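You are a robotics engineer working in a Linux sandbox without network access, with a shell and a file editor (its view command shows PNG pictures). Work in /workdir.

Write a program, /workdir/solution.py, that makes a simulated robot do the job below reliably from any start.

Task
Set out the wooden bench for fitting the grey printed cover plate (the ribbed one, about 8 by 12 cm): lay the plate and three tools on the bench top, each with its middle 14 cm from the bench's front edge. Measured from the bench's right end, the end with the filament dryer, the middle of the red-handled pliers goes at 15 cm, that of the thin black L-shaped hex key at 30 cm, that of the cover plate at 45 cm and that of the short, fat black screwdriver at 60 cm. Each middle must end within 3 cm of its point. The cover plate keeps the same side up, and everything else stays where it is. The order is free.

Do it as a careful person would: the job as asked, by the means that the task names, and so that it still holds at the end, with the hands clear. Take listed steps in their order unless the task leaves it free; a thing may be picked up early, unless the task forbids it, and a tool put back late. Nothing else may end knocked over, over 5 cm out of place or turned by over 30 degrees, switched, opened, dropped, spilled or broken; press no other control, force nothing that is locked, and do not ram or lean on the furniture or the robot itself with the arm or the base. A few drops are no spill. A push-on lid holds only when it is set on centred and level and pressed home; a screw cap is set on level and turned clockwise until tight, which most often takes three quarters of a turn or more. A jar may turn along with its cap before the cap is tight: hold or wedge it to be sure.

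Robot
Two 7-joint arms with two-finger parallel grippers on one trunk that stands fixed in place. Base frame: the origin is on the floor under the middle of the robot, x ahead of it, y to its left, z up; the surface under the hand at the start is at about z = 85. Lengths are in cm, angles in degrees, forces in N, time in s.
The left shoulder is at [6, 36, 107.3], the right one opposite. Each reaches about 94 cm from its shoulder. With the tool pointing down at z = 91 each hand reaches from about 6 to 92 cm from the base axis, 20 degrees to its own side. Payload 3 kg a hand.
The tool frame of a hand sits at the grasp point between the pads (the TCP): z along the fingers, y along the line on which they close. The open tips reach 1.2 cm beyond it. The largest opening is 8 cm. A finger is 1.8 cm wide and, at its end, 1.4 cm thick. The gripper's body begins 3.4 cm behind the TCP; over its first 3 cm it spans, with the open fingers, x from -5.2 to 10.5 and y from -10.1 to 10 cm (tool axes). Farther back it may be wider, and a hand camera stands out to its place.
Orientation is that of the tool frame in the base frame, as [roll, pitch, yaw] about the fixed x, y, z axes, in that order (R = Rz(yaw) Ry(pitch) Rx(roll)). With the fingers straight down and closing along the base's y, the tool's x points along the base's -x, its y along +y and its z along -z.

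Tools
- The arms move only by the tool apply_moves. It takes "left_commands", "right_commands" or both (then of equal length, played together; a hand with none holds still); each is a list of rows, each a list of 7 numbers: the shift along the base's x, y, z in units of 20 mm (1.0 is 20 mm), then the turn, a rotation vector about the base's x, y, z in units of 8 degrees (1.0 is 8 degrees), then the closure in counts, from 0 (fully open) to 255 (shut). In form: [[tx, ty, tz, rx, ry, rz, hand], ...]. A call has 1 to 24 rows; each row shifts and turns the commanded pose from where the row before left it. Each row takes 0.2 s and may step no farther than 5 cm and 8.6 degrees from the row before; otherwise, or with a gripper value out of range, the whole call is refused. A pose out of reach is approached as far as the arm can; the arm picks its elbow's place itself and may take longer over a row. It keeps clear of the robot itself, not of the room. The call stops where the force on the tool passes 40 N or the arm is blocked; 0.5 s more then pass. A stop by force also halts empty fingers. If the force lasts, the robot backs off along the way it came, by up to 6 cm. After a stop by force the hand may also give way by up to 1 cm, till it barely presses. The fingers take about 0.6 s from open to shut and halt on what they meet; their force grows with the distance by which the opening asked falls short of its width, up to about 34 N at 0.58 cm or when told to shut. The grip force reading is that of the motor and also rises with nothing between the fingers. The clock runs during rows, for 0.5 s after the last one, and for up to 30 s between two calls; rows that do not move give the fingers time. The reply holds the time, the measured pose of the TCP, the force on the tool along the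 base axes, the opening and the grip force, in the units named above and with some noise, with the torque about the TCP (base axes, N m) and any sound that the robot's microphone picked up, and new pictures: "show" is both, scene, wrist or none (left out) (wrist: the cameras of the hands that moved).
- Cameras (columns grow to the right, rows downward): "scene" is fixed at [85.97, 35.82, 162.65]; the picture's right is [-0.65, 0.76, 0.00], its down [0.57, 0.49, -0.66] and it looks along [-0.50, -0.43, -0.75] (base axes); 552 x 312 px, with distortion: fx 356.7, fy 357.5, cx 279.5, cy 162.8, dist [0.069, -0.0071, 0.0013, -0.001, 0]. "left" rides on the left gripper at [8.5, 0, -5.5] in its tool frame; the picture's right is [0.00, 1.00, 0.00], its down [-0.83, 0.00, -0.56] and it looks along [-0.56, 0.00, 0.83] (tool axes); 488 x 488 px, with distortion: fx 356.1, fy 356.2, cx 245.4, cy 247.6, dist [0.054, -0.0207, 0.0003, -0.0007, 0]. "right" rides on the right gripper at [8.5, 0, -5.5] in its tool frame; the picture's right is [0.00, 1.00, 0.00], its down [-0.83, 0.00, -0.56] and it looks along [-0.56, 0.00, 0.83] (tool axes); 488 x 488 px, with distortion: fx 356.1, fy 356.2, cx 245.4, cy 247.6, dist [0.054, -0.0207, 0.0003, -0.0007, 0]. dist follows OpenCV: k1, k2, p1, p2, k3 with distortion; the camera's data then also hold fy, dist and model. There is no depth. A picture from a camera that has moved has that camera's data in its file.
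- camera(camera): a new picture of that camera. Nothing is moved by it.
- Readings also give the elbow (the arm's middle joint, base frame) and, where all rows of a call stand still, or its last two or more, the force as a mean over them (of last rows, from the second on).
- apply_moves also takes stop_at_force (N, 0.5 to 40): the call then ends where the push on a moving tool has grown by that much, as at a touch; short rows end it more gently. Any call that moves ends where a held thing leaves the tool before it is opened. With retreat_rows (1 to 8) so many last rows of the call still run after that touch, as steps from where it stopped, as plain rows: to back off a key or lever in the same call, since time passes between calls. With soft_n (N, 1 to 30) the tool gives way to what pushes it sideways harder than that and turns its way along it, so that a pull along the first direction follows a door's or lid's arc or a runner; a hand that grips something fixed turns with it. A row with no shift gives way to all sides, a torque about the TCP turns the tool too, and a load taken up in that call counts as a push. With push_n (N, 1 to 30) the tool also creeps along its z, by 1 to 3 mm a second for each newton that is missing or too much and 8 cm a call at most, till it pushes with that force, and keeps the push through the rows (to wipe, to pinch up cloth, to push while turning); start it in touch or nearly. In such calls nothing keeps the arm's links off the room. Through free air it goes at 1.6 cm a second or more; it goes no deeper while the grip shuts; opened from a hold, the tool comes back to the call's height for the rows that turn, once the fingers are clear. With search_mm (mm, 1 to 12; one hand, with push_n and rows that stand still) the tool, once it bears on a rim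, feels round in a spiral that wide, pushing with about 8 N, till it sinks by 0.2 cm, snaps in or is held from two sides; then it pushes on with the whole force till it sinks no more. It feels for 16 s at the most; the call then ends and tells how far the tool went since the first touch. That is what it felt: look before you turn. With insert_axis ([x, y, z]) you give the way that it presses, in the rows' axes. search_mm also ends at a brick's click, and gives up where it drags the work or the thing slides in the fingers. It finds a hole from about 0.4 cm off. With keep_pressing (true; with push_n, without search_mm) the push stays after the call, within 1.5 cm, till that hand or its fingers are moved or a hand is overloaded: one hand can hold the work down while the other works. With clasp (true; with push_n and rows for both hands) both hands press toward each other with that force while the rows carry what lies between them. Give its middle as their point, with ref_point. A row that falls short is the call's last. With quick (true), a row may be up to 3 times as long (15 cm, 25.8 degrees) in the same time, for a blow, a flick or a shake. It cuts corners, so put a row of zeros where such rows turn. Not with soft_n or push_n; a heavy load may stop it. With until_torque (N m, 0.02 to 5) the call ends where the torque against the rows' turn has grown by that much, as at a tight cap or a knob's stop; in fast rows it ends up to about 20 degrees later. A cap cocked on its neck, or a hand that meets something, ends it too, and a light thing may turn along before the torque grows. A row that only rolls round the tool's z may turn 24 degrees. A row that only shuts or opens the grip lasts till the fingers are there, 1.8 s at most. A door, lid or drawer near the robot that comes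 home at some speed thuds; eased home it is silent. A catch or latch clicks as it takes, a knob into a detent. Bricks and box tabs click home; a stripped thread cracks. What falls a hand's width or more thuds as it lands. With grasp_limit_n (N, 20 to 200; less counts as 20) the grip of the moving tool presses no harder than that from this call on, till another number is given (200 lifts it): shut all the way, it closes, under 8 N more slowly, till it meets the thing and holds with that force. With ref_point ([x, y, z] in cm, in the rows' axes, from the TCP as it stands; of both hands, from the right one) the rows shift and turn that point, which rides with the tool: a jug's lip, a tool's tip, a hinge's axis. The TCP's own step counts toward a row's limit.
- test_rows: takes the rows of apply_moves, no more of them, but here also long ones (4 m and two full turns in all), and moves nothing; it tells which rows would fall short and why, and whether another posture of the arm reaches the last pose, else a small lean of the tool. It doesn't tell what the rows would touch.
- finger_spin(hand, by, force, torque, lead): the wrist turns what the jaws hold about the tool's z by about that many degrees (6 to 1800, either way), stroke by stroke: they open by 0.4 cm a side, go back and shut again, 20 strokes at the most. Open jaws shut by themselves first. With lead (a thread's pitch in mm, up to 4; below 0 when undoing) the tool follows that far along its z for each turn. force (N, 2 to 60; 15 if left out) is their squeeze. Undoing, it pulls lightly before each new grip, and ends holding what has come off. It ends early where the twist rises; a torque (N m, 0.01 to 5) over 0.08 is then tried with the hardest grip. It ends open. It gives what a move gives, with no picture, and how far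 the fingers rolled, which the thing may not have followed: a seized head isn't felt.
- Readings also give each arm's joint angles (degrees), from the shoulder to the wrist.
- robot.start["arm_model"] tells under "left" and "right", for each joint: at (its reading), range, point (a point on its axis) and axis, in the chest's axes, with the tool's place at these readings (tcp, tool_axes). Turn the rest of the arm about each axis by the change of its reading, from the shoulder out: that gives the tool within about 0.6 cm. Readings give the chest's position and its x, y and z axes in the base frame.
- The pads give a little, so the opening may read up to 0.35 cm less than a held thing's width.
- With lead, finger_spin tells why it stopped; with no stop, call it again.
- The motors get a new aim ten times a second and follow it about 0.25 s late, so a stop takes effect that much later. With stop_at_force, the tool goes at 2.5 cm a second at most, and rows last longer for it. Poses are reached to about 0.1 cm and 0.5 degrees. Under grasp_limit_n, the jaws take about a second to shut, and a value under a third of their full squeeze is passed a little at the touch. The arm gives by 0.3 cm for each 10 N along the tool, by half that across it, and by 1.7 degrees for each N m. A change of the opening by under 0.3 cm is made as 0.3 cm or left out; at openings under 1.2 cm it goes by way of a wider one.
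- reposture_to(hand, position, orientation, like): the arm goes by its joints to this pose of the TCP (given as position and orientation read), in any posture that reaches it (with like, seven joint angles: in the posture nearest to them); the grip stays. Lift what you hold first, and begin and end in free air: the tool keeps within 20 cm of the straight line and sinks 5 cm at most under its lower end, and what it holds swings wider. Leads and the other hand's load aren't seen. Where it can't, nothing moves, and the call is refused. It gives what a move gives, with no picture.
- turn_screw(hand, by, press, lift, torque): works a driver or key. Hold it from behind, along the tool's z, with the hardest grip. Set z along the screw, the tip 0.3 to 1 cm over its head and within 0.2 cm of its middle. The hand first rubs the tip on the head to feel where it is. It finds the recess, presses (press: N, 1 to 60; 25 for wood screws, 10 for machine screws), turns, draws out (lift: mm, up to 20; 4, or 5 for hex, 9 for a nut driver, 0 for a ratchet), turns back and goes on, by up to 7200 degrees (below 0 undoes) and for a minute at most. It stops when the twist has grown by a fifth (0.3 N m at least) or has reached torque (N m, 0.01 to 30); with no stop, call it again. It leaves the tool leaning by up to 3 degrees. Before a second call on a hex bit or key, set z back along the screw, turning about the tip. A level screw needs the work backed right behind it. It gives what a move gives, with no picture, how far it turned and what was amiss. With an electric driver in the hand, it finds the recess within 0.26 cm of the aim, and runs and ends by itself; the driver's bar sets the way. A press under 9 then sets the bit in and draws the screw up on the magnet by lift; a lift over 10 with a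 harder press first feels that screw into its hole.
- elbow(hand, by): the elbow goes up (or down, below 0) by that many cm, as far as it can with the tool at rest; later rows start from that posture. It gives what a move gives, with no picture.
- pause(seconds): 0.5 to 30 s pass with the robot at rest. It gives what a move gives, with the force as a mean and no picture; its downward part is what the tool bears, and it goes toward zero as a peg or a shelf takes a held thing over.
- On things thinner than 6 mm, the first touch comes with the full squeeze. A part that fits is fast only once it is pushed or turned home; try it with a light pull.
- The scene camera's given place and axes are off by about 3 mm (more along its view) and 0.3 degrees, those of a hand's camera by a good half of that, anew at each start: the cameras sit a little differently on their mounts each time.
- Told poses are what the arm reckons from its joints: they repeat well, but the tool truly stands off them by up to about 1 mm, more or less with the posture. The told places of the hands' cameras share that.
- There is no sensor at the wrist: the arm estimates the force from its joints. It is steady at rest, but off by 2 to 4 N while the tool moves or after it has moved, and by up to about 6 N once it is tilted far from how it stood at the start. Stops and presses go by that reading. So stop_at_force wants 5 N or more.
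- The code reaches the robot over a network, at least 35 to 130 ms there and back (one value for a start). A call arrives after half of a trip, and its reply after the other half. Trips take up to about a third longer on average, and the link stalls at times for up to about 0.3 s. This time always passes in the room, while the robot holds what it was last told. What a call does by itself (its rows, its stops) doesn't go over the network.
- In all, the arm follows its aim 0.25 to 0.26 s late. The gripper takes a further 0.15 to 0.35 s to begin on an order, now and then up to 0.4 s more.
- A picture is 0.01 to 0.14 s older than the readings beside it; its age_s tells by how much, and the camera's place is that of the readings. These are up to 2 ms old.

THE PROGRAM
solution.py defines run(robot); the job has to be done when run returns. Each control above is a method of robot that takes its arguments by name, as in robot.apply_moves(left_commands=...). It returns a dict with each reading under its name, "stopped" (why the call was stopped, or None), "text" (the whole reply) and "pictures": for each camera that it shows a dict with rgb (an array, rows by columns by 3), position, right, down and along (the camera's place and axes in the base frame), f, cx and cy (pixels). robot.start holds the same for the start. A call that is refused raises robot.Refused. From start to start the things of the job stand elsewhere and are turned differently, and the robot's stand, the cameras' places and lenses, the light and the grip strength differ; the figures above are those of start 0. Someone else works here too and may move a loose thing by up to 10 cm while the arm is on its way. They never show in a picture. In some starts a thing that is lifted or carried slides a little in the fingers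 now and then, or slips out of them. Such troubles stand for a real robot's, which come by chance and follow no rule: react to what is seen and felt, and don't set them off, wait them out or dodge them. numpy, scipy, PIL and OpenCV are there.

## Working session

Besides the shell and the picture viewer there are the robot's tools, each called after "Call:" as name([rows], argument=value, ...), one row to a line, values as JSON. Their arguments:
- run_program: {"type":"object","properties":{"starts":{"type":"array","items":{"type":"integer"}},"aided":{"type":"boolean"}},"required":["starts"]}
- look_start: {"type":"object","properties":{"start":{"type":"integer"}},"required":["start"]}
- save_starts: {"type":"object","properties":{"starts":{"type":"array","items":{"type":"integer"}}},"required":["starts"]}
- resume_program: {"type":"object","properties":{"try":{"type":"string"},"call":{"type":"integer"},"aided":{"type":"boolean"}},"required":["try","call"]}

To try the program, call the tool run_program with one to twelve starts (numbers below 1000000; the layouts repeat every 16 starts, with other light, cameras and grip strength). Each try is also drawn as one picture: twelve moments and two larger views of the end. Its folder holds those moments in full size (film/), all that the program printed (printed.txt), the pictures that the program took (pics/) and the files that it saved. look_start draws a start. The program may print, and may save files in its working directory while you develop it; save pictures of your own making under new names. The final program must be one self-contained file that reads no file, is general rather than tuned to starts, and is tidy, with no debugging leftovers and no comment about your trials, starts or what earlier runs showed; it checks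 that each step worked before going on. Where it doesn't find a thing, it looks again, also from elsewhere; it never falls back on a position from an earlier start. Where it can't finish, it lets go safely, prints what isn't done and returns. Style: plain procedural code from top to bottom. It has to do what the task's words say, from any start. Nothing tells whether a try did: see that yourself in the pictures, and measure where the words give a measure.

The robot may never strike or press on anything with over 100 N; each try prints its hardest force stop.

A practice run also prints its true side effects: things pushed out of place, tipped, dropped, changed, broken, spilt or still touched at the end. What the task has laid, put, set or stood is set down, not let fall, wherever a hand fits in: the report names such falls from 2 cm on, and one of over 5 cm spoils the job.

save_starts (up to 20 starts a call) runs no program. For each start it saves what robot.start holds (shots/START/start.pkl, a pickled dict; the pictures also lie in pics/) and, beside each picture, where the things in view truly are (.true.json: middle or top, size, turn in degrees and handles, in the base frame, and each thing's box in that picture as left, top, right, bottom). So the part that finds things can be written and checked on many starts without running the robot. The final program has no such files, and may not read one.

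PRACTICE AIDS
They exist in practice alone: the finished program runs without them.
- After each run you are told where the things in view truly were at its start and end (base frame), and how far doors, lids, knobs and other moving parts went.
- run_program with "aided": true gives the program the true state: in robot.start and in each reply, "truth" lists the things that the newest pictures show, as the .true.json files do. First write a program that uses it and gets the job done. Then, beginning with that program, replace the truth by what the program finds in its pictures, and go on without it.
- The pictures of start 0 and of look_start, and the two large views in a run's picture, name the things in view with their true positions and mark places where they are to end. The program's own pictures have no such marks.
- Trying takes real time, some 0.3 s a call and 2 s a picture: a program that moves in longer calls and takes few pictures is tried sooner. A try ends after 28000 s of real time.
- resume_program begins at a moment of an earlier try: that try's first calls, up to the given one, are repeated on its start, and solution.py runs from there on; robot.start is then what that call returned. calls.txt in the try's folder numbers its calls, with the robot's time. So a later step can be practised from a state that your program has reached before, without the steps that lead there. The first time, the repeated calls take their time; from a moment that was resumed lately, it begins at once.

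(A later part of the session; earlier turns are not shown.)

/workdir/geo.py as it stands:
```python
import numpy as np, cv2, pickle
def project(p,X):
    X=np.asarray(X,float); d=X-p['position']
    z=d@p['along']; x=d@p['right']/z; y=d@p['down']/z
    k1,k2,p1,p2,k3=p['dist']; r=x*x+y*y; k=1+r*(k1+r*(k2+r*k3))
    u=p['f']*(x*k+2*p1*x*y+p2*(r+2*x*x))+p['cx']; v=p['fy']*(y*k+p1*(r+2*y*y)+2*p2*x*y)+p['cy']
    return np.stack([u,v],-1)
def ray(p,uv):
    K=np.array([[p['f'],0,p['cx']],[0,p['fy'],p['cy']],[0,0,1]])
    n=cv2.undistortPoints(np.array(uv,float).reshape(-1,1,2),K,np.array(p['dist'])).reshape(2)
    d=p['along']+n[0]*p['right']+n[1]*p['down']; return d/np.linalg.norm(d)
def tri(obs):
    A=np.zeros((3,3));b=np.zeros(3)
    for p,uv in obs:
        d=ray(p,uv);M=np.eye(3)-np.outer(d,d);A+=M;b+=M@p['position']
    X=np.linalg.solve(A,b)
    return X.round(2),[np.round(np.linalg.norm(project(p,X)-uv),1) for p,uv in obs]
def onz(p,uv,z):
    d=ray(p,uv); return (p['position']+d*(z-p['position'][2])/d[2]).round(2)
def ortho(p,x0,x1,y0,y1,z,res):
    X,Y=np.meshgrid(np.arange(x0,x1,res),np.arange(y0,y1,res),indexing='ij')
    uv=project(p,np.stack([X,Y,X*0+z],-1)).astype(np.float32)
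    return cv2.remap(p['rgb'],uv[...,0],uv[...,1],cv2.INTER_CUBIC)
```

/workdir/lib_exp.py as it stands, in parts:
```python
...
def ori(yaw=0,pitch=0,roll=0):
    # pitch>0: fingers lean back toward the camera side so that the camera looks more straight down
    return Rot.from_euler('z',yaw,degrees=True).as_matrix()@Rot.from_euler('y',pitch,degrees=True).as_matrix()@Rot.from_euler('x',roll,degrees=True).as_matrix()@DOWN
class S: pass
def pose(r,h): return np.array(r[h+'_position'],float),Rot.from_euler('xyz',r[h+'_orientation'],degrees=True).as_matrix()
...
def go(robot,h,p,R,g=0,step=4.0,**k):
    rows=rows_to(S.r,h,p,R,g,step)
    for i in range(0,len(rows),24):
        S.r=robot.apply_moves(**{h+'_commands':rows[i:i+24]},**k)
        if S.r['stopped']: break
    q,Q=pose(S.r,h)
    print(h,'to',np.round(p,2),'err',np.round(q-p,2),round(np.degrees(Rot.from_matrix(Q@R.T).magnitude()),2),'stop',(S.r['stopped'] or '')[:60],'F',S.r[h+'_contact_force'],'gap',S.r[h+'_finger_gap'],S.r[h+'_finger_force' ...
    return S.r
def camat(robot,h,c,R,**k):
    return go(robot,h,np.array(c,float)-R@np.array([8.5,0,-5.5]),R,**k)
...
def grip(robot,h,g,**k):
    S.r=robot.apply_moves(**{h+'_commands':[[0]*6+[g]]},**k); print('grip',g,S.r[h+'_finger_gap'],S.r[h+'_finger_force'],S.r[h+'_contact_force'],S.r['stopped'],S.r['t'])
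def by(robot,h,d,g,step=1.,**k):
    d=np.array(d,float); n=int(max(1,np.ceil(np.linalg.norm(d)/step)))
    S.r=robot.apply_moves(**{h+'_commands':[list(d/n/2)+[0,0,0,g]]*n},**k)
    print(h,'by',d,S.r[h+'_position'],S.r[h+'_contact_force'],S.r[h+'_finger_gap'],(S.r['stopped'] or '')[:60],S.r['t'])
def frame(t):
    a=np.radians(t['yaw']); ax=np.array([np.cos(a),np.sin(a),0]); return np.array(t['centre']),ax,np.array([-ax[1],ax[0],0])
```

View /workdir/viz/a.png

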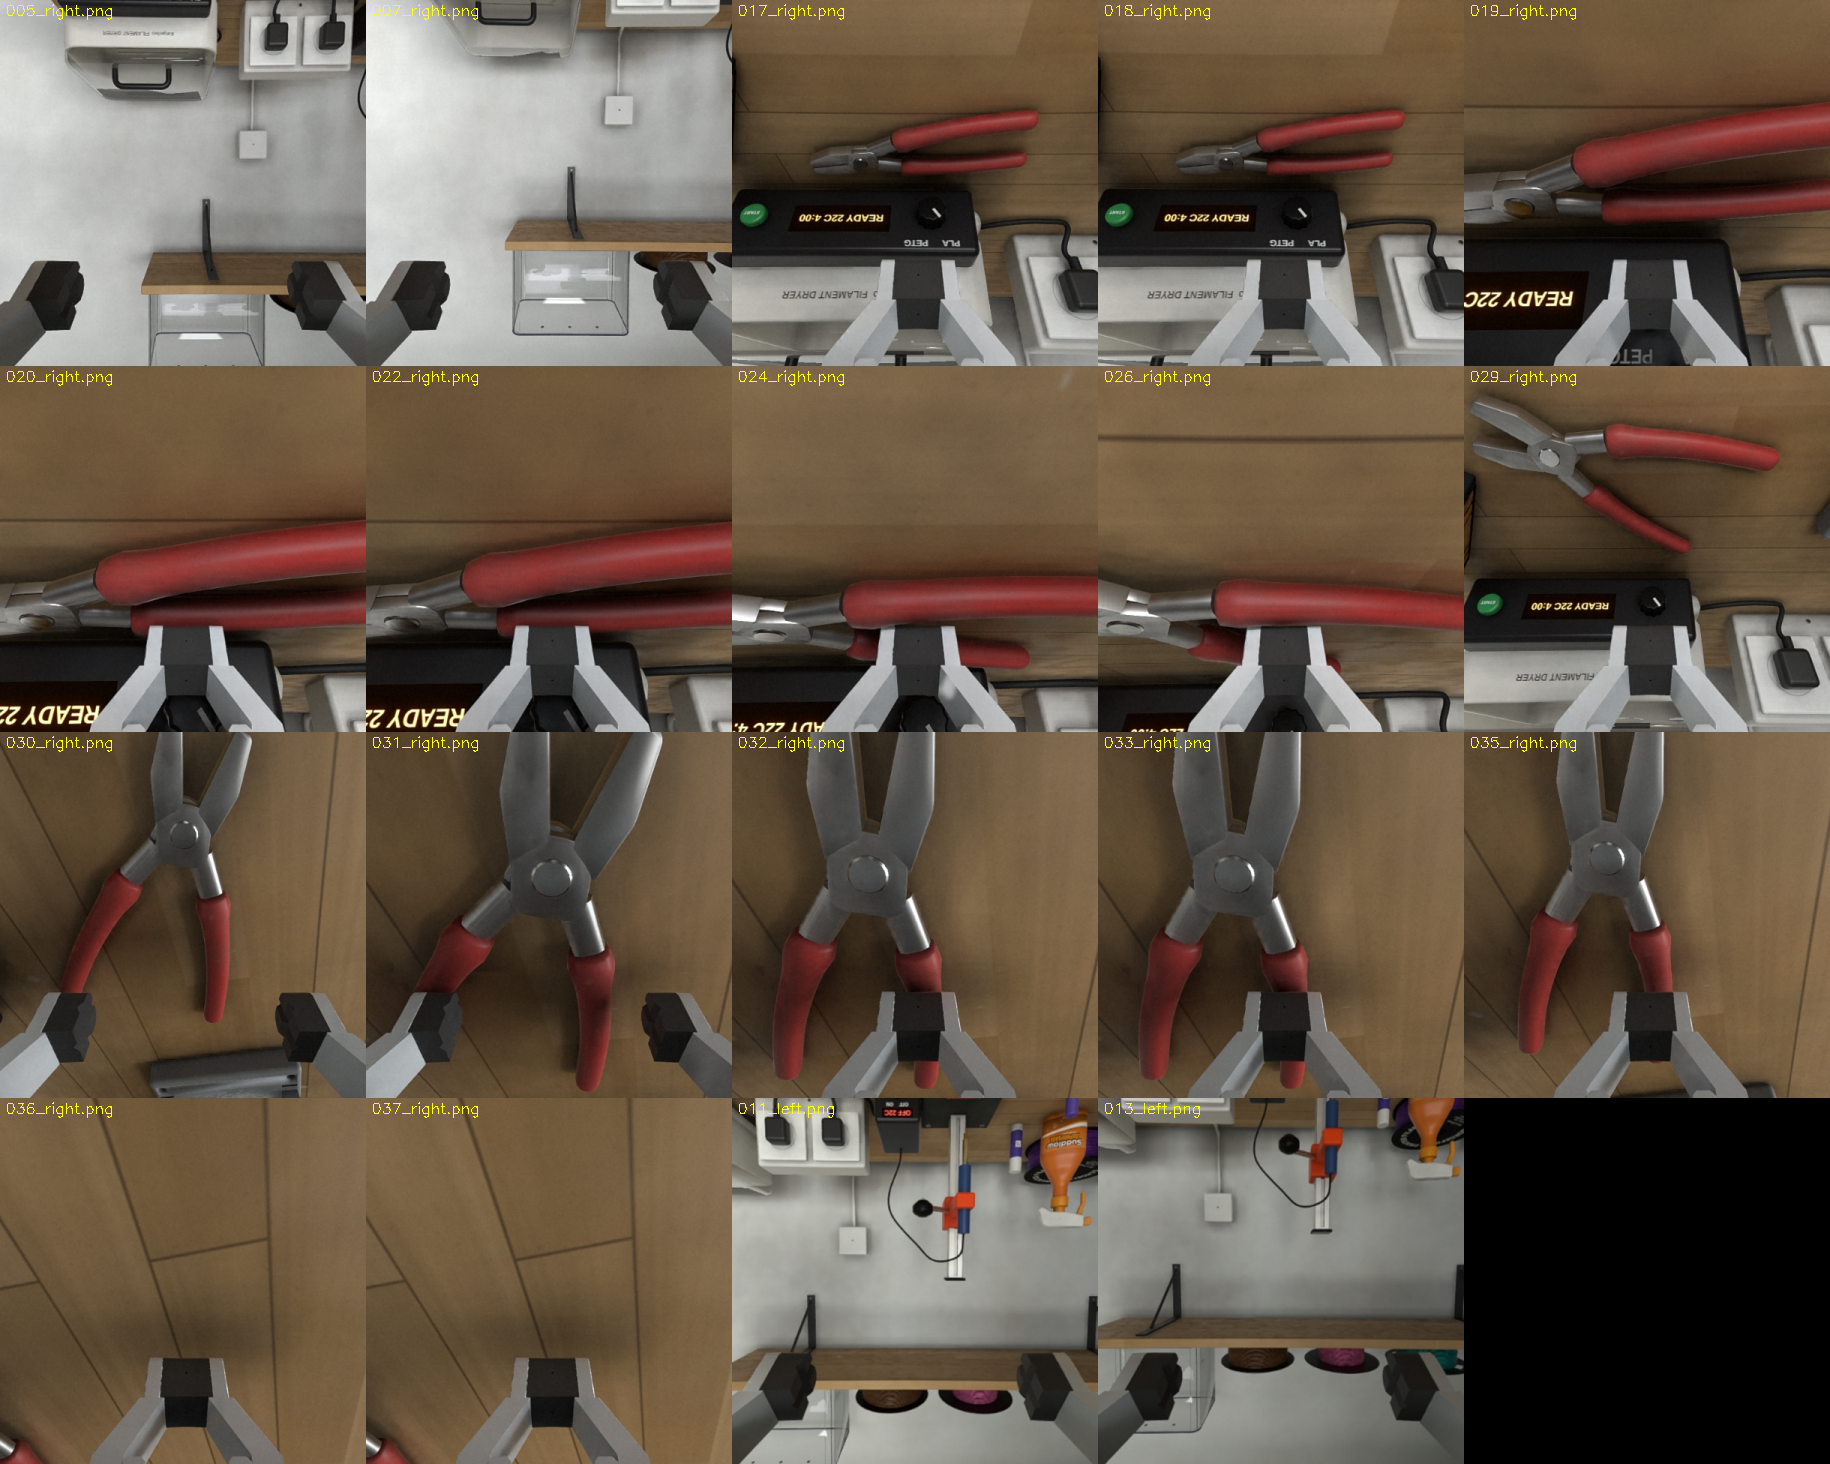

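```bash
cd /workdir; cp lib_exp.py solution.py; cat >> solution.py <<'E'
def run(robot):
    S.r=robot.start; h='right'; P=[]
    def snap(h,name):
        r=robot.camera(camera=h); P.append((name,r['pictures'][h],pose(S.r,'right')))
    go(robot,'right',[50,-18,112],ori(),0)
    camat(robot,'left',[48,16,116],ori(-90,-56)); snap('left','side')
    go(robot,'right',[50,-18,112],ori(90),0); snap('left','far face')
    go(robot,'right',[50,-18,112],ori(-80),0); snap('left','cam face')
    go(robot,'right',[50,-18,112],ori(),255)
    go(robot,'left',[45,30,115],ori(),0)
    pickle.dump(P,open('P.pkl','wb'))
    for pitch,roll in [(-20,0),(-25,0),(-30,0),(-35,0),(-40,0),(-50,0),(35,0),(45,0),(55,0),(0,15),(0,22),(0,30)]:
        R=ori(0,pitch,roll); x=62 if pitch<=0 else 52
        go(robot,h,[x,-20,95],R,255)
        go(robot,h,[x,-20,85],R,255,step=.5,stop_at_force=6)
        print('######',pitch,roll,S.r[h+'_position'],S.r[h+'_orientation'],S.r[h+'_ft_torque'])
        by(robot,h,[0,0,6],255,step=3)
E
```

```text
(no output)
```

Call:
run_program(starts=[5], aided=true)

```text
start 5: the program ran to its end; ended at 101 s after 45 calls; force stops 0; side effects: none; picture: runs/006_start5/film.png
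truly, at the start (base frame, cm): pliers middle [79.5, -21.3, 85.8], turned -82.0 degrees; finishing bench top top [73.0, 46.0, 85.0], turned -90.0 degrees; grey printed cover plate middle [71.7, -3.2, 86.0], turned 0.0 degrees; stubby screwdriver middle [70.0, 22.3, 86.6], turned -90.0 degrees; hex key middle [55.0, 29.2, 85.2], turned 0.0 degrees; brass insert of the green block middle [76.5, 25.0, 86.6], slid to 0.0 (shut 0.0, open 0.6); green printed block middle [76.5, 25.0, 85.7], turned -90.0 degrees; orange desiccant cartridge middle [77.0, -36.0, 86.5], turned -30.0 degrees; brass insert of the white block middle [77.0, 33.0, 86.6], slid to 0.0 (shut 0.0, open 0.6); brass insert of the grey block middle [77.5, 17.0, 86.6], slid to 0.0 (shut 0.0, open 0.6); white printed block middle [77.0, 33.0, 85.7], turned -90.0 degrees; grey printed block middle [77.5, 17.0, 85.7], turned -90.0 degrees; dryer dial middle [84.4, -20.0, 88.7], turned to -35.0 degrees (shut -35.0, open 35.0); dryer start key middle [84.6, -35.0, 88.8], slid to -0.0 (shut 0.0, open 0.3); support scrap middle [74.5, 47.3, 86.0], turned -97.0 degrees; sanding block middle [79.0, 6.0, 86.5], turned -5.0 degrees
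truly, at the end (base frame, cm): pliers middle [79.5, -21.3, 85.8], turned -82.0 degrees; finishing bench top top [73.0, 46.0, 85.0], turned -90.0 degrees; grey printed cover plate middle [71.7, -3.2, 86.0], turned 0.0 degrees; stubby screwdriver middle [70.0, 22.3, 86.6], turned -90.0 degrees; hex key middle [55.0, 29.2, 85.2], turned 0.0 degrees; dryer dial middle [84.4, -20.0, 88.7], turned to -35.0 degrees (shut -35.0, open 35.0); orange desiccant cartridge middle [77.0, -36.0, 86.5], turned -30.0 degrees; dryer start key middle [84.6, -35.0, 88.8], slid to -0.0 (shut 0.0, open 0.3); sanding block middle [79.0, 6.0, 86.5], turned -5.0 degrees; filament dryer plug middle [94.7, -4.0, 92.5], turned -90.0 degrees; filament dryer middle [99.3, -27.1, 90.7], turned -90.0 degrees; filament dryer cord middle [98.2, -11.9, 85.8]; dryer lid middle [100.6, -27.1, 98.2], turned to -0.0 degrees (shut 0.0, open 100.0); grey printed block middle [77.5, 17.0, 85.7], turned -90.0 degrees; insert press plug middle [94.7, 5.5, 92.5], turned -90.0 degrees; green printed block middle [76.5, 25.0, 85.7], turned -90.0 degrees
truly, parts that move: brass insert of the green block slides from 0 (shut) to 6 (open) mm: 0 at the start, 0 to 0 on the way, 0 at the end; brass insert of the white block slides from 0 (shut) to 6 (open) mm: 0 at the start, 0 to 0 on the way, 0 at the end; brass insert of the grey block slides from 0 (shut) to 6 (open) mm: 0 at the start, 0 to 0 on the way, 0 at the end; dryer dial turns from -35 (shut) to 35 (open) degrees: -35 at the start, -35 to -35 on the way, -35 at the end; dryer start key slides from 0 (shut) to 3 (open) mm: -0 at the start, -0 to -0 on the way, -0 at the end; dryer lid turns from 0 (shut) to 100 (open) degrees: -0 at the start, -0 to -0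 on the way, -0 at the end
 [179.7, 49.9, 179.6] [0.15, 0.1, 0.24]
right by [0. 0. 6.] [61.98, -20.09, 95.26] [-2.3, -3.5, 1.9] 0.0  58.1
right to [ 52 -20  95] err [ 0.   -0.06 -0.01] 0.41 stop  F [0.7, 0.2, -1.5] gap 0.0 31.4 t 61.7
right to [ 52 -20  85] err [ 0.01 -0.01  1.51] 0.22 stop stopped in row 19 (right hand): the force on the tool change F [1.4, 1.2, 0.8] gap 0.0 31.6 t 66.0
###### 35 0 [52.01, -20.01, 86.51] [-179.9, -35.2, 180.0] [-0.28, 0.1, 0.27]
right by [0. 0. 6.] [51.99, -20.09, 92.54] [1.0, 2.4, -1.3] 0.0  67.0
right to [ 52 -20  95] err [-0.03  0.01  0.02] 0.4 stop  F [1.3, 0.6, -1.2] gap 0.0 31.3 t 68.1
right to [ 52 -20  85] err [-0.02 -0.02  1.51] 0.23 stop stopped in row 19 (right hand): the force on the tool change F [1.8, 1.6, 0.3] gap 0.0 31.1 t 72.6
###### 45 0 [51.98, -20.02, 86.51] [-179.8, -45.1, 179.7] [-0.25, 0.23, 0.43]
right by [0. 0. 6.] [51.94, -19.96, 92.5] [-0.8, 1.7, -0.5] 0.0  73.6
right to [ 52 -20  95] err [0.08 0.09 0.06] 0.2 stop  F [0.7, 1.0, -0.6] gap 0.0 30.8 t 74.8
right to [ 52 -20  85] err [ 0.05 -0.02  1.69] 0.23 stop stopped in row 19 (right hand): the force on the tool change F [-0.9, 0.1, 0.5] gap 0.0 31.2 t 79.2
###### 55 0 [52.05, -20.02, 86.69] [-179.7, -55.0, 179.9] [-0.11, -0.06, 0.29]
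right by [0. 0. 6.] [52.09, -20.02, 92.8] [0.1, 2.2, 0.3] 0.0  80.2
right to [ 62 -20  95] err [ 0.   -0.01 -0.01] 0.54 stop  F [1.1, -0.1, 1.8] gap 0.0 31.0 t 82.6
right to [ 62 -20  85] err [-0.06 -0.04  1.57] 0.2 stop stopped in row 19 (right hand): the force on the tool change F [1.7, -0.4, 0.3] gap 0.0 31.0 t 86.9
###### 0 15 [61.94, -20.04, 86.57] [165.0, 0.0, -179.8] [0.21, 0.19, 0.21]
right by [0. 0. 6.] [62.0, -20.01, 92.55] [0.7, -1.6, 0.5] 0.0  88.0
right to [ 62 -20  95] err [-0.03  0.01 -0.01] 0.22 stop  F [1.3, -0.6, 0.9] gap 0.0 31.1 t 88.9
right to [ 62 -20  85] err [-0.04  0.05  1.66] 0.3 stop stopped in row 19 (right hand): the force on the tool change F [0.9, -2.2, 1.2] gap 0.0 31.1 t 93.3
###### 0 22 [61.96, -19.95, 86.66] [158.2, -0.2, -179.9] [0.24, 0.06, 0.25]
right by [0. 0. 6.] [61.92, -19.97, 92.67] [2.4, 0.0, 1.0] 0.0  94.3
right to [ 62 -20  95] err [ 0.08 -0.05 -0.02] 0.1 stop  F [0.5, -0.2, 0.0] gap 0.0 30.5 t 95.4
right to [ 62 -20  85] err [ 0.   -0.03  1.75] 0.17 stop stopped in row 18 (right hand): the force on the tool change F [1.6, -1.3, 0.3] gap 0.0 31.2 t 99.6
###### 0 30 [62.0, -20.03, 86.75] [150.1, -0.1, 179.9] [0.09, 0.01, 0.24]
right by [0. 0. 6.] [62.03, -20.03, 92.75] [0.2, 1.3, 0.0] 0.0  100.8
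```

```bash
cd /workdir; grep '####' runs/006_start5/printed.txt; cat > meas2.py <<'E'
from geo import *
P=pickle.load(open('runs/006_start5/P.pkl','rb'))
ims=[]
for k,(n,p,(q,R)) in enumerate(P):
    res=0.04
    Z,X=np.meshgrid(np.arange(22,-3,-res),np.arange(-13,13,res),indexing='ij')
    uv=project(p,np.stack([q[0]+X,q[1]+0*X,q[2]+Z],-1)).astype(np.float32)
    im=cv2.remap(p['rgb'],uv[...,0],uv[...,1],cv2.INTER_CUBIC); im=np.clip(im*1.2,0,255).astype(np.uint8)
    for i in range(0,im.shape[0],50): im[i,::4]=(0,255,255); cv2.putText(im,str(22-i//25),(0,i+12),0,.4,(255,255,0))
    for j in range(25,im.shape[1],50): im[::4,j]=(0,255,255); cv2.putText(im,str(-13+j//25),(j+2,25),0,.4,(255,0,255))
    ims.append(im)
cv2.imwrite('viz/a.png',np.hstack(ims)[...,::-1])
E
python3 meas2.py
```

```text
###### -20 0 [62.02, -20.03, 86.52] [179.8, 19.8, 179.9] [0.12, 0.03, 0.34]
###### -25 0 [62.04, -19.92, 86.53] [-179.9, 25.1, 180.0] [0.13, -0.02, 0.3]
###### -30 0 [61.93, -20.09, 86.55] [-179.8, 30.1, -179.5] [0.14, 0.13, 0.19]
###### -35 0 [62.06, -20.0, 86.58] [-179.8, 35.0, -179.9] [0.32, 0.05, 0.41]
###### -40 0 [61.99, -20.04, 87.36] [179.8, 39.7, 179.9] [0.04, -0.17, 0.0]
###### -50 0 [62.03, -19.99, 89.16] [179.7, 49.9, 179.6] [0.15, 0.1, 0.24]
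###### 35 0 [52.01, -20.01, 86.51] [-179.9, -35.2, 180.0] [-0.28, 0.1, 0.27]
###### 45 0 [51.98, -20.02, 86.51] [-179.8, -45.1, 179.7] [-0.25, 0.23, 0.43]
###### 55 0 [52.05, -20.02, 86.69] [-179.7, -55.0, 179.9] [-0.11, -0.06, 0.29]
###### 0 15 [61.94, -20.04, 86.57] [165.0, 0.0, -179.8] [0.21, 0.19, 0.21]
###### 0 22 [61.96, -19.95, 86.66] [158.2, -0.2, -179.9] [0.24, 0.06, 0.25]
###### 0 30 [62.0, -20.03, 86.75] [150.1, -0.1, 179.9] [0.09, 0.01, 0.24]
```

View /workdir/viz/a.png

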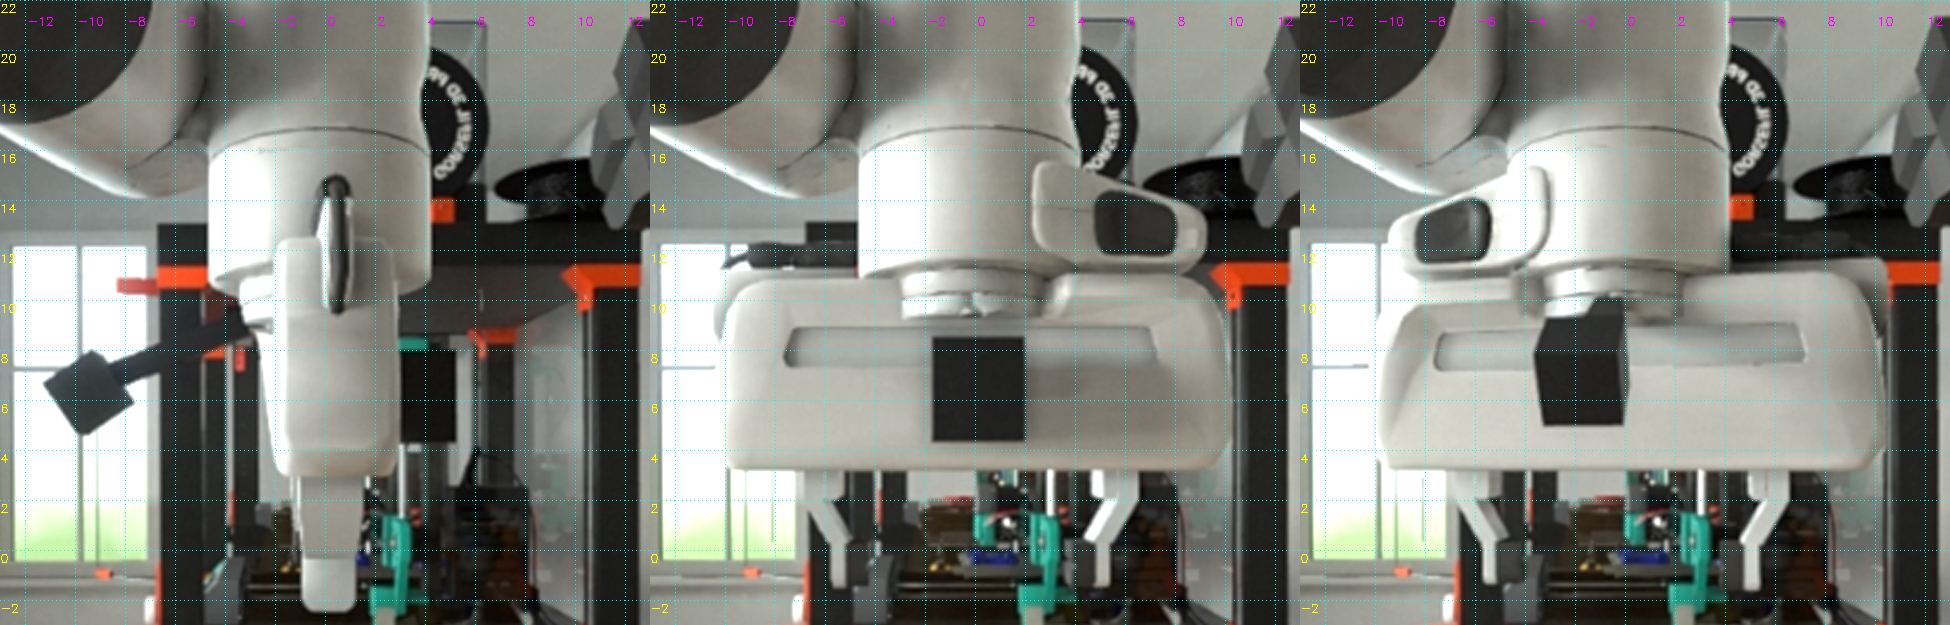

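```bash
cd /workdir; cp lib_exp.py solution.py; cat >> solution.py <<'E'
def run(robot):
    S.r=robot.start; P=[]
    T={t['name']:t for t in robot.start['truth']}
    def snap(h,name):
        r=robot.camera(camera=h); P.append((name,r['pictures'][h],dict(pose=pose(S.r,h),gap=S.r[h+'_finger_gap'],truth=r['truth'],corner=corner)))
        T.update({t['name']:t for t in r['truth']})
    g=T['green printed block']['centre']; corner=np.array([g[0]-31.5,g[1]-69,85])
    B=lambda u,v,z: corner+[u,v,z]
    p,_=pose(S.r,'right')
    camat(robot,'right',[p[0]-8,p[1]-3,130],ori(0,20)); snap('right','first')
    camat(robot,'right',B(9,21,45),ori(0,15)); snap('right','stationR')
    camat(robot,'left',B(9,67,45),ori(0,15)); snap('left','stationL')
    go(robot,'right',[38,corner[1]+15,125],ori())
    for N in ('hex key','stubby screwdriver'):
        h='left'; c,ax,lat=frame(T[N])
        camat(robot,h,[c[0]-12,c[1],111],ori()); snap(h,'close '+N)
        c,ax,lat=frame(T[N])
        if N=='hex key': q=c-lat*1.55+ax; R=ori(T[N]['yaw'],-12); gg=160
        else: q=c-ax*2.5; R=ori(T[N]['yaw']); gg=90
        go(robot,h,[q[0],q[1],94],R,gg); snap(h,'hover '+N)
        by(robot,h,[0,0,8],0,step=4)
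    go(robot,'left',[38,corner[1]+80,125],ori())
    h='right'; N='grey printed cover plate'; c,ax,lat=frame(T[N])
    camat(robot,h,[c[0]-16,c[1],111],ori()); snap(h,'close '+N)
    c,ax,lat=frame(T[N])
    go(robot,h,[c[0],c[1],95],ori(T[N]['yaw'],-20),130); snap(h,'hover '+N)
    by(robot,h,[-8,0,8],0,step=4)
    N='pliers'; c,ax,lat=frame(T[N])
    camat(robot,h,[c[0]-14,c[1],111],ori()); snap(h,'close '+N)
    c,ax,lat=frame(T[N])
    a=c+ax*4.7+lat*(.67+1.25); b=c-ax*4.6+lat*(.67+2.7)
    d=(a-b)/np.linalg.norm(a-b); n=np.array([-d[1],d[0],0]); R=ori(np.degrees(np.arctan2(n[1],n[0])),-28)
    q=(a+b)/2+n*.75
    go(robot,h,[q[0]-3,q[1],94],R,0); snap(h,'hover '+N)
    go(robot,h,[q[0],q[1],89],R,0,stop_at_force=5)
    go(robot,h,[q[0],q[1],86.85],R,0,step=.5,stop_at_force=5); snap(h,'hook '+N)
    by(robot,h,[-8,0,0],0,stop_at_force=12); snap(h,'hooked '+N)
    print('truth',T[N])
    by(robot,h,[.5,0,0],0); by(robot,h,[0,0,5],0,step=2)
    camat(robot,h,[c[0]-20,c[1],111],ori()); snap(h,'close '+N)
    c,ax,lat=frame(T[N]); print('truth',T[N])
    q=c+lat*.67+ax*0.6; R=ori(T[N]['yaw']+180)
    go(robot,h,[q[0],q[1],94],R,25); snap(h,'hover '+N)
    go(robot,h,[q[0],q[1],86.4],R,25,step=.5,stop_at_force=5)
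    grip(robot,h,255)
    by(robot,h,[0,0,1.4],255); snap(h,'held '+N); print('truth',T[N])
    gq=B(14,15,0)+(q-c)
    go(robot,h,[gq[0],gq[1],87.8],R,255,step=2); snap(h,'held '+N); print('truth',T[N])
    go(robot,h,[gq[0],gq[1],86.3],R,255,step=.5,stop_at_force=5)
    grip(robot,h,50)
    by(robot,h,[0,0,8],50,step=3)
    camat(robot,'right',B(9,21,45),ori(0,15)); snap('right','stationR'); print('truth',T[N],B(14,15,0))
    pickle.dump(P,open('P.pkl','wb'))
E
```

```text
(no output)
```

Call:
run_program(starts=[3,5,7], aided=true)

```text
start 3: the program ran to its end; ended at 64 s after 49 calls; force stops 0; side effects: none; picture: runs/007_start3/film.png
truly, at the start (base frame, cm): pliers middle [83.9, -25.6, 85.8], turned -82.0 degrees; finishing bench top top [78.0, 41.0, 85.0], turned -90.0 degrees; grey printed cover plate middle [85.8, -9.1, 86.0], turned 0.0 degrees; stubby screwdriver middle [75.1, 17.9, 86.6], turned -90.0 degrees; hex key middle [72.2, 32.9, 85.2], turned 0.0 degrees; brass insert of the green block middle [81.5, 20.0, 86.6], slid to 0.0 (shut 0.0, open 0.6); brass insert of the white block middle [82.0, 28.0, 86.6], slid to 0.0 (shut 0.0, open 0.6); green printed block middle [81.5, 20.0, 85.7], turned -90.0 degrees; white printed block middle [82.0, 28.0, 85.7], turned -90.0 degrees; support scrap middle [79.5, 42.3, 86.0], turned -97.0 degrees; brass insert of the grey block middle [82.5, 12.0, 86.6], slid to 0.0 (shut 0.0, open 0.6); grey printed block middle [82.5, 12.0, 85.7], turned -90.0 degrees; yellow scrap tray middle [82.5, 41.5, 87.0], turned 0.0 degrees; support scrap middle [82.5, 41.5, 86.0], turned -88.0 degrees; orange desiccant cartridge middle [82.0, -41.0, 86.5], turned -30.0 degrees; support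 scrap middle [85.5, 40.7, 86.0], turned -79.0 degrees
truly, at the end (base frame, cm): pliers middle [64.0, -34.0, 85.8], turned -83.0 degrees; finishing bench top top [78.0, 41.0, 85.0], turned -90.0 degrees; grey printed cover plate middle [85.8, -9.1, 86.0], turned 0.0 degrees; stubby screwdriver middle [69.4, 25.3, 86.6], turned -92.0 degrees; hex key middle [72.2, 32.9, 85.2], turned 0.0 degrees; dryer dial middle [89.4, -25.0, 88.7], turned to -35.0 degrees (shut -35.0, open 35.0); orange desiccant cartridge middle [82.0, -41.0, 86.5], turned -30.0 degrees; dryer start key middle [89.6, -40.0, 88.8], slid to -0.0 (shut 0.0, open 0.3)
truly, parts that move: brass insert of the green block slides from 0 (shut) to 6 (open) mm: 0 at the start, 0 to 0 on the way, 0 at the end; brass insert of the white block slides from 0 (shut) to 6 (open) mm: 0 at the start, 0 to 0 on the way, 0 at the end; brass insert of the grey block slides from 0 (shut) to 6 (open) mm: 0 at the start, 0 to 0 on the way, 0 at the end; dryer dial turns from -35 (shut) to 35 (open) degrees: -35 at the start, -35 to -35 on the way, -35 at the end; dryer start key slides from 0 (shut) to 3 (open) mm: -0 at the start, -0 to -0 on the way, -0 at the end; insert press handle slides from 0 (shut) to 60 (open) mm: -0 at the start, -0 to -0 on the way, -0 at the end; insert press switch turns from -35 (shut) to 35 (open) degrees: -35 at the start, -35 to -35 on the way, -35 at the end; dryer lid turns from 0 (shut) to 100 (open) degrees: -0 at the start, -0 to -0 on the way, -0 at the end
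.  8.] [77.82, -9.21, 102.77] [-0.4, -0.6, -1.0] 7.96  29.0
right to [ 78.4 -25.6 105.5] err [-0.02  0.12  0.23] 0.51 stop  F [-2.0, -0.3, 0.6] gap 7.96 0.0 t 30.6
right to [ 84.28 -25.29  94.  ] err [ 0.05 -0.1  -0.05] 0.4 stop  F [-0.9, -1.8, -0.4] gap 7.96 0.0 t 32.2
right to [ 87.28 -25.29  89.  ] err [-0.07  0.02 -0.06] 0.32 stop  F [-1.3, -1.2, 1.1] gap 7.96 0.0 t 35.1
right to [ 87.28 -25.29  86.85] err [-0.03  0.02  0.09] 0.17 stop  F [0.2, -1.0, 1.9] gap 7.94 0.2 t 36.7
right by [-8.  0.  0.] [79.32, -25.34, 87.0] [1.5, -0.8, 2.2] 7.96  40.5
truth {'name': 'pliers', 'centre': [76.0, -25.7, 85.8], 'size': [17.3, 4.0, 1.6], 'yaw': -83.0, 'tilt': 1, 'foot_top_z': [84.8, 86.7], 'handles': [[76.3, -21.6, 85.7]]}
right by [0.5 0.  0. ] [79.72, -25.26, 86.87] [-3.8, -2.1, -0.8] 7.96  41.4
right by [0. 0. 5.] [79.75, -25.26, 91.89] [-1.3, -0.9, 0.8] 7.96  42.7
right to [ 72.4 -25.6 105.5] err [-0.03  0.03 -0.01] 0.41 stop  F [0.7, -0.9, 1.0] gap 7.96 0.0 t 44.1
truth {'name': 'pliers', 'centre': [76.0, -25.7, 85.8], 'size': [17.3, 4.0, 1.6], 'yaw': -83.0, 'tilt': 1, 'foot_top_z': [84.8, 86.7], 'handles': [[76.3, -21.6, 85.7]]}
right to [ 76.74 -26.21  94.  ] err [0.07 0.02 0.12] 0.24 stop  F [-0.7, -1.8, 1.1] gap 7.24 0.0 t 47.3
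right to [ 76.74 -26.21  86.4 ] err [ 0.11 -0.02 -0.05] 0.3 stop  F [-0.8, -0.5, 2.5] gap 7.24 0.0 t 51.2
grip 255 4.79 39.0 [-0.7, 0.0, 1.6] None 52.9
right by [0.  0.  1.4] [76.79, -26.24, 87.77] [-0.3, -0.5, -2.2] 4.79  53.8
truth {'name': 'pliers', 'centre': [76.0, -25.7, 87.1], 'size': [17.3, 4.0, 1.6], 'yaw': -83.0, 'tilt': 1, 'foot_top_z': [86.2, 88.1], 'handles': [[76.2, -21.6, 87.1]]}
right to [ 64.74 -34.51  87.8 ] err [-0.01  0.05  0.02] 0.22 stop  F [0.5, 0.4, -1.7] gap 4.79 38.8 t 56.1
truth {'name': 'pliers', 'centre': [63.9, -34.0, 87.2], 'size': [17.3, 4.0, 1.6], 'yaw': -83.0, 'tilt': 1, 'foot_top_z': [86.2, 88.2], 'handles': [[64.2, -29.9, 87.1]]}
right to [ 64.74 -34.51  86.3 ] err [ 0.02 -0.05  0.1 ] 0.36 stop stopped in row 4 (right hand): the force on the tool changed F [-0.8, 0.2, -1.1] gap 4.79 38.8 t 57.9
grip 50 6.39 0.1 [-0.6, 0.1, 1.1] None 59.0
right by [0. 0. 8.] [64.73, -34.53, 94.41] [-0.4, -0.4, 0.9] 6.39  60.3
right to [ 65.79 -28.   122.49] err [-0.02 -0.04 -0.01] 0.45 stop  F [-0.2, 0.0, -0.3] gap 7.99 0.0 t 63.6
truth {'name': 'pliers', 'centre': [64.0, -34.0, 85.8], 'size': [17.3, 4.0, 1.6], 'yaw': -83.0, 'tilt': 1, 'foot_top_z': [84.8, 86.7], 'handles': [[64.2, -29.9, 85.7]]} [ 64. -34.  85.]

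start 5: the program ran to its end; ended at 59 s after 49 calls; force stops 0; side effects: none; picture: runs/007_start5/film.png
truly, at the start (base frame, cm): pliers middle [79.5, -21.3, 85.8], turned -82.0 degrees; finishing bench top top [73.0, 46.0, 85.0], turned -90.0 degrees; grey printed cover plate middle [71.7, -3.2, 86.0], turned 0.0 degrees; stubby screwdriver middle [70.0, 22.3, 86.6], turned -90.0 degrees; hex key middle [55.0, 29.2, 85.2], turned 0.0 degrees; brass insert of the green block middle [76.5, 25.0, 86.6], slid to 0.0 (shut 0.0, open 0.6); green printed block middle [76.5, 25.0, 85.7], turned -90.0 degrees; orange desiccant cartridge middle [77.0, -36.0, 86.5], turned -30.0 degrees; brass insert of the white block middle [77.0, 33.0, 86.6], slid to 0.0 (shut 0.0, open 0.6); brass insert of the grey block middle [77.5, 17.0, 86.6], slid to 0.0 (shut 0.0, open 0.6); white printed block middle [77.0, 33.0, 85.7], turned -90.0 degrees; grey printed block middle [77.5, 17.0, 85.7], turned -90.0 degrees; dryer dial middle [84.4, -20.0, 88.7], turned to -35.0 degrees (shut -35.0, open 35.0); dryer start key middle [84.6, -35.0, 88.8], slid to -0.0 (shut 0.0, open 0.3); support scrap middle [74.5, 47.3, 86.0], turned -97.0 degrees; sanding block middle [79.0, 6.0, 86.5], turned -5.0 degrees
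truly, at the end (base frame, cm): pliers middle [71.4, -19.9, 85.8], turned -84.0 degrees; finishing bench top top [73.0, 46.0, 85.0], turned -90.0 degrees; grey printed cover plate middle [71.7, -3.2, 86.0], turned 0.0 degrees; stubby screwdriver middle [70.0, 22.3, 86.6], turned -90.0 degrees; hex key middle [55.0, 29.2, 85.2], turned 0.0 degrees; dryer dial middle [84.4, -20.0, 88.7], turned to -35.0 degrees (shut -35.0, open 35.0); orange desiccant cartridge middle [77.0, -36.0, 86.5], turned -30.0 degrees; dryer start key middle [84.6, -35.0, 88.8], slid to -0.0 (shut 0.0, open 0.3)
truly, parts that move: brass insert of the green block slides from 0 (shut) to 6 (open) mm: 0 at the start, 0 to 0 on the way, 0 at the end; brass insert of the white block slides from 0 (shut) to 6 (open) mm: 0 at the start, 0 to 0 on the way, 0 at the end; brass insert of the grey block slides from 0 (shut) to 6 (open) mm: 0 at the start, 0 to 0 on the way, 0 at the end; dryer dial turns from -35 (shut) to 35 (open) degrees: -35 at the start, -35 to -35 on the way, -35 at the end; dryer start key slides from 0 (shut) to 3 (open) mm: -0 at the start, -0 to -0 on the way, -0 at the end; insert press handle slides from 0 (shut) to 60 (open) mm: -0 at the start, -0 to -0 on the way, -0 at the end; insert press switch turns from -35 (shut) to 35 (open) degrees: -35 at the start, -35 to -35 on the way, -35 at the end; dryer lid turns from 0 (shut) to 100 (open) degrees: -0 at the start, -0 to -0 on the way, -0 at the end
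4
right by [-8.  0.  8.] [63.61, -3.17, 103.02] [0.1, -0.8, 1.8] 7.98  25.8
right to [ 74.  -21.3 105.5] err [-0.03  0.    0.03] 0.3 stop  F [-1.2, 0.1, -0.2] gap 7.98 0.0 t 27.7
right to [ 79.88 -20.99  94.  ] err [0.08 0.01 0.02] 0.29 stop  F [-0.3, -1.0, 2.7] gap 7.98 0.1 t 29.2
right to [ 82.88 -20.99  89.  ] err [-0.03  0.03 -0.09] 0.42 stop  F [0.5, -2.7, 1.2] gap 7.98 0.1 t 32.2
right to [ 82.88 -20.99  86.85] err [ 0.04 -0.01  0.03] 0.29 stop  F [-1.1, -1.1, 0.9] gap 7.98 0.1 t 33.9
right by [-8.  0.  0.] [74.96, -21.08, 86.95] [3.1, -1.5, 3.3] 7.98  37.8
truth {'name': 'pliers', 'centre': [71.4, -19.9, 85.8], 'size': [17.3, 4.0, 1.6], 'yaw': -84.0, 'tilt': 1, 'foot_top_z': [84.8, 86.7], 'handles': [[71.7, -15.8, 85.7]]}
right by [0.5 0.  0. ] [75.39, -21.06, 86.8] [-0.7, 0.1, 0.6] 7.98  38.7
right by [0. 0. 5.] [75.4, -21.04, 91.9] [-0.1, -1.6, -0.7] 7.98  40.0
right to [ 68.  -21.3 105.5] err [-0.07 -0.04 -0.08] 0.37 stop  F [0.7, -0.6, 0.6] gap 7.98 0.0 t 41.4
truth {'name': 'pliers', 'centre': [71.4, -19.9, 85.8], 'size': [17.3, 4.0, 1.6], 'yaw': -84.0, 'tilt': 1, 'foot_top_z': [84.8, 86.7], 'handles': [[71.7, -15.8, 85.7]]}
right to [ 72.13 -20.43  94.  ] err [0.1  0.1  0.06] 0.33 stop  F [0.1, -1.8, -1.8] gap 7.18 0.1 t 44.5
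right to [ 72.13 -20.43  86.4 ] err [ 0.05 -0.02  3.93] 0.37 stop stopped in row 10 (right hand): the force on the tool change F [0.0, -1.5, -0.2] gap 7.18 0.0 t 47.2
grip 255 0.0 30.0 [2.0, -0.4, 1.2] None 48.6
right by [0.  0.  1.4] [72.16, -20.41, 91.73] [-2.4, -1.0, -1.2] 0.0  49.6
truth {'name': 'pliers', 'centre': [71.4, -19.9, 85.8], 'size': [17.3, 4.0, 1.6], 'yaw': -84.0, 'tilt': 1, 'foot_top_z': [84.8, 86.7], 'handles': [[71.7, -15.8, 85.7]]}
right to [ 59.73 -29.53  87.8 ] err [-0.03 -0.09 -0.04] 0.41 stop  F [-0.7, 1.3, 1.3] gap 0.0 29.8 t 52.0
truth {'name': 'pliers', 'centre': [71.4, -19.9, 85.8], 'size': [17.3, 4.0, 1.6], 'yaw': -84.0, 'tilt': 1, 'foot_top_z': [84.8, 86.7], 'handles': [[71.7, -15.8, 85.7]]}
right to [ 59.73 -29.53  86.3 ] err [ 0.03  0.03 -0.04] 0.49 stop  F [-4.2, 0.5, 4.2] gap 0.0 29.8 t 53.3
grip 50 6.42 0.1 [-1.6, -0.6, 0.4] None 54.7
right by [0. 0. 8.] [59.78, -29.45, 94.34] [0.6, 0.1, -0.4] 6.42  55.9
right to [ 60.79 -23.   122.49] err [0.04 0.02 0.03] 0.2 stop  F [1.0, -1.4, 0.2] gap 8.01 0.1 t 59.1
truth {'name': 'pliers', 'centre': [71.4, -19.9, 85.8], 'size': [17.3, 4.0, 1.6], 'yaw': -84.0, 'tilt': 1, 'foot_top_z': [84.8, 86.7], 'handles': [[71.7, -15.8, 85.7]]} [ 59. -29.  85.]

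start 7: the program ran to its end; ended at 65 s after 49 calls; force stops 0; side effects: none; picture: runs/007_start7/film.png
truly, at the start (base frame, cm): pliers middle [79.3, -31.3, 85.8], turned -82.0 degrees; finishing bench top top [73.0, 36.0, 85.0], turned -90.0 degrees; grey printed cover plate middle [71.7, -15.4, 86.0], turned 0.0 degrees; stubby screwdriver middle [67.8, 13.6, 86.6], turned -90.0 degrees; hex key middle [58.0, 22.8, 85.2], turned 0.0 degrees; brass insert of the green block middle [76.5, 15.0, 86.6], slid to 0.0 (shut 0.0, open 0.6); brass insert of the grey block middle [77.5, 7.0, 86.6], slid to 0.0 (shut 0.0, open 0.6); green printed block middle [76.5, 15.0, 85.7], turned -90.0 degrees; grey printed block middle [77.5, 7.0, 85.7], turned -90.0 degrees; brass insert of the white block middle [77.0, 23.0, 86.6], slid to 0.0 (shut 0.0, open 0.6); white printed block middle [77.0, 23.0, 85.7], turned -90.0 degrees; sanding block middle [79.0, -4.0, 86.5], turned -5.0 degrees; heater lead middle [96.9, 9.5, 106.5]; insert press handle middle [97.2, 17.5, 104.9], slid to -0.0 (shut 0.0, open 6.0); orange desiccant cartridge middle [77.0, -46.0, 86.5], turned -30.0 degrees; insert press switch middle [90.2, 6.8, 87.3], turned to -35.0 degrees (shut -35.0, open 35.0)
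truly, at the end (base frame, cm): pliers middle [58.9, -39.0, 85.8], turned -83.0 degrees; grey printed cover plate middle [71.7, -15.4, 86.0], turned 0.0 degrees; stubby screwdriver middle [67.8, 13.6, 86.6], turned -90.0 degrees; hex key middle [58.0, 22.8, 85.2], turned 0.0 degrees; dryer dial middle [84.4, -30.0, 88.7], turned to -35.0 degrees (shut -35.0, open 35.0); orange desiccant cartridge middle [77.0, -46.0, 86.5], turned -30.0 degrees; dryer start key middle [84.6, -45.0, 88.8], slid to -0.0 (shut 0.0, open 0.3)
truly, parts that move: brass insert of the green block slides from 0 (shut) to 6 (open) mm: 0 at the start, 0 to 0 on the way, 0 at the end; brass insert of the grey block slides from 0 (shut) to 6 (open) mm: 0 at the start, 0 to 0 on the way, 0 at the end; brass insert of the white block slides from 0 (shut) to 6 (open) mm: 0 at the start, 0 to 0 on the way, 0 at the end; insert press handle slides from 0 (shut) to 60 (open) mm: -0 at the start, -0 to -0 on the way, -0 at the end; insert press switch turns from -35 (shut) to 35 (open) degrees: -35 at the start, -35 to -35 on the way, -35 at the end; dryer dial turns from -35 (shut) to 35 (open) degrees: -35 at the start, -35 to -35 on the way, -35 at the end; dryer start key slides from 0 (shut) to 3 (open) mm: -0 at the start, -0 to -0 on the way, -0 at the end; dryer lid turns from 0 (shut) to 100 (open) degrees: -0 at the start, -0 to -0 on the way, -0 at the end
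by [-8.  0.  8.] [63.74, -15.42, 102.92] [-0.2, 0.5, -0.4] 7.99  28.9
right to [ 73.8 -31.3 105.5] err [-0.02  0.1   0.04] 0.25 stop  F [-1.0, 0.3, 0.9] gap 7.99 0.0 t 31.2
right to [ 79.68 -30.99  94.  ] err [-0.08 -0.06  0.11] 0.4 stop  F [-1.6, 0.2, 1.4] gap 7.99 0.0 t 32.7
right to [ 82.68 -30.99  89.  ] err [ 0.02  0.   -0.15] 0.33 stop  F [-0.7, -0.4, 2.7] gap 7.99 0.1 t 35.7
right to [ 82.68 -30.99  86.85] err [0.07 0.04 0.02] 0.32 stop  F [-0.4, -1.1, 1.1] gap 7.99 0.1 t 37.3
right by [-8.  0.  0.] [74.73, -30.97, 86.92] [1.6, -0.1, 2.6] 7.99  41.2
truth {'name': 'pliers', 'centre': [71.4, -31.4, 85.8], 'size': [17.3, 4.0, 1.6], 'yaw': -83.0, 'tilt': 1, 'foot_top_z': [84.8, 86.7], 'handles': [[71.6, -27.3, 85.7]]}
right by [0.5 0.  0. ] [75.23, -30.96, 86.83] [-1.2, 0.0, 0.7] 7.99  42.0
right by [0. 0. 5.] [75.22, -30.98, 91.83] [-0.6, 0.5, 0.7] 7.99  43.2
right to [ 67.8 -31.3 105.5] err [-0.04 -0.01  0.04] 0.36 stop  F [0.0, 1.1, 0.5] gap 7.99 0.0 t 44.8
truth {'name': 'pliers', 'centre': [71.4, -31.4, 85.8], 'size': [17.3, 4.0, 1.6], 'yaw': -83.0, 'tilt': 1, 'foot_top_z': [84.8, 86.7], 'handles': [[71.6, -27.3, 85.7]]}
right to [ 72.14 -31.91  94.  ] err [ 0.09 -0.06 -0.01] 0.3 stop  F [-0.6, 0.0, 0.0] gap 7.2 0.1 t 48.2
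right to [ 72.14 -31.91  86.4 ] err [-0.09  0.    0.08] 0.22 stop  F [-0.7, -0.1, 2.4] gap 7.2 0.1 t 52.0
grip 255 4.81 34.6 [-1.3, 0.9, 0.6] None 53.9
right by [0.  0.  1.4] [72.05, -31.95, 87.87] [-0.4, -0.2, -1.9] 4.81  55.0
truth {'name': 'pliers', 'centre': [71.3, -31.5, 87.2], 'size': [17.3, 4.0, 1.6], 'yaw': -83.0, 'tilt': 1, 'foot_top_z': [86.2, 88.1], 'handles': [[71.5, -27.4, 87.1]]}
right to [ 59.74 -39.51  87.8 ] err [ 0.01 -0.1  -0.02] 0.1 stop  F [-0.1, 1.0, -1.7] gap 4.81 35.0 t 57.3
truth {'name': 'pliers', 'centre': [58.9, -39.2, 87.1], 'size': [17.3, 4.0, 1.6], 'yaw': -83.0, 'tilt': 1, 'foot_top_z': [86.1, 88.1], 'handles': [[59.1, -35.1, 87.0]]}
right to [ 59.74 -39.51  86.3 ] err [-0.01  0.06  0.19] 0.22 stop stopped in row 3 (right hand): the force on the tool changed F [-0.5, 0.5, 0.0] gap 4.81 35.5 t 59.0
grip 50 6.41 0.0 [-0.7, 0.7, 2.0] None 60.2
right by [0. 0. 8.] [59.76, -39.45, 94.52] [-0.6, 0.3, -1.1] 6.41  61.4
right to [ 60.79 -33.   122.49] err [-0.03  0.05 -0.09] 0.28 stop  F [0.0, -0.6, 0.2] gap 7.99 0.0 t 64.6
truth {'name': 'pliers', 'centre': [58.9, -39.0, 85.8], 'size': [17.3, 4.0, 1.6], 'yaw': -83.0, 'tilt': 1, 'foot_top_z': [84.8, 86.7], 'handles': [[59.2, -34.9, 85.7]]} [ 59. -39.  85.]
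```

```bash
cd /workdir; cat > showp.py <<'E'
import pickle,sys,numpy as np,cv2
P=pickle.load(open(sys.argv[1],'rb'))
sc=float(sys.argv[3]); nc=int(sys.argv[4]); idx=[int(a) for a in sys.argv[5:]] or range(len(P))
ims=[]
for i in idx:
    n,p=P[i][:2]; im=cv2.resize(p['rgb'],None,fx=sc,fy=sc,interpolation=cv2.INTER_CUBIC); cv2.putText(im,f'{i} {n}',(5,18),0,.5,(255,255,0),1); ims.append(im)
while len(ims)%nc: ims.append(ims[0]*0)
cv2.imwrite(sys.argv[2],np.vstack([np.hstack(ims[i:i+nc]) for i in range(0,len(ims),nc)])[...,::-1])
E
python3 showp.py runs/007_start5/P.pkl viz/a.png 0.75 5;  grep -h -n "err" runs/007_start*/printed.txt | awk '{print}' | grep -v "err \[[ -]*0\.[0-2]*[0-9 ]* [ -]*0\.[0-9 ]* [ -]*0\.[0-9 ]*\]" | cut -c1-200
```

```text
26:right to [ 72.13 -20.43  86.4 ] err [ 0.05 -0.02  3.93] 0.37 stop stopped in row 10 (right hand): the force on the tool change F [0.0, -1.5, -0.2] gap 7.18 0.0 t 47.2
```

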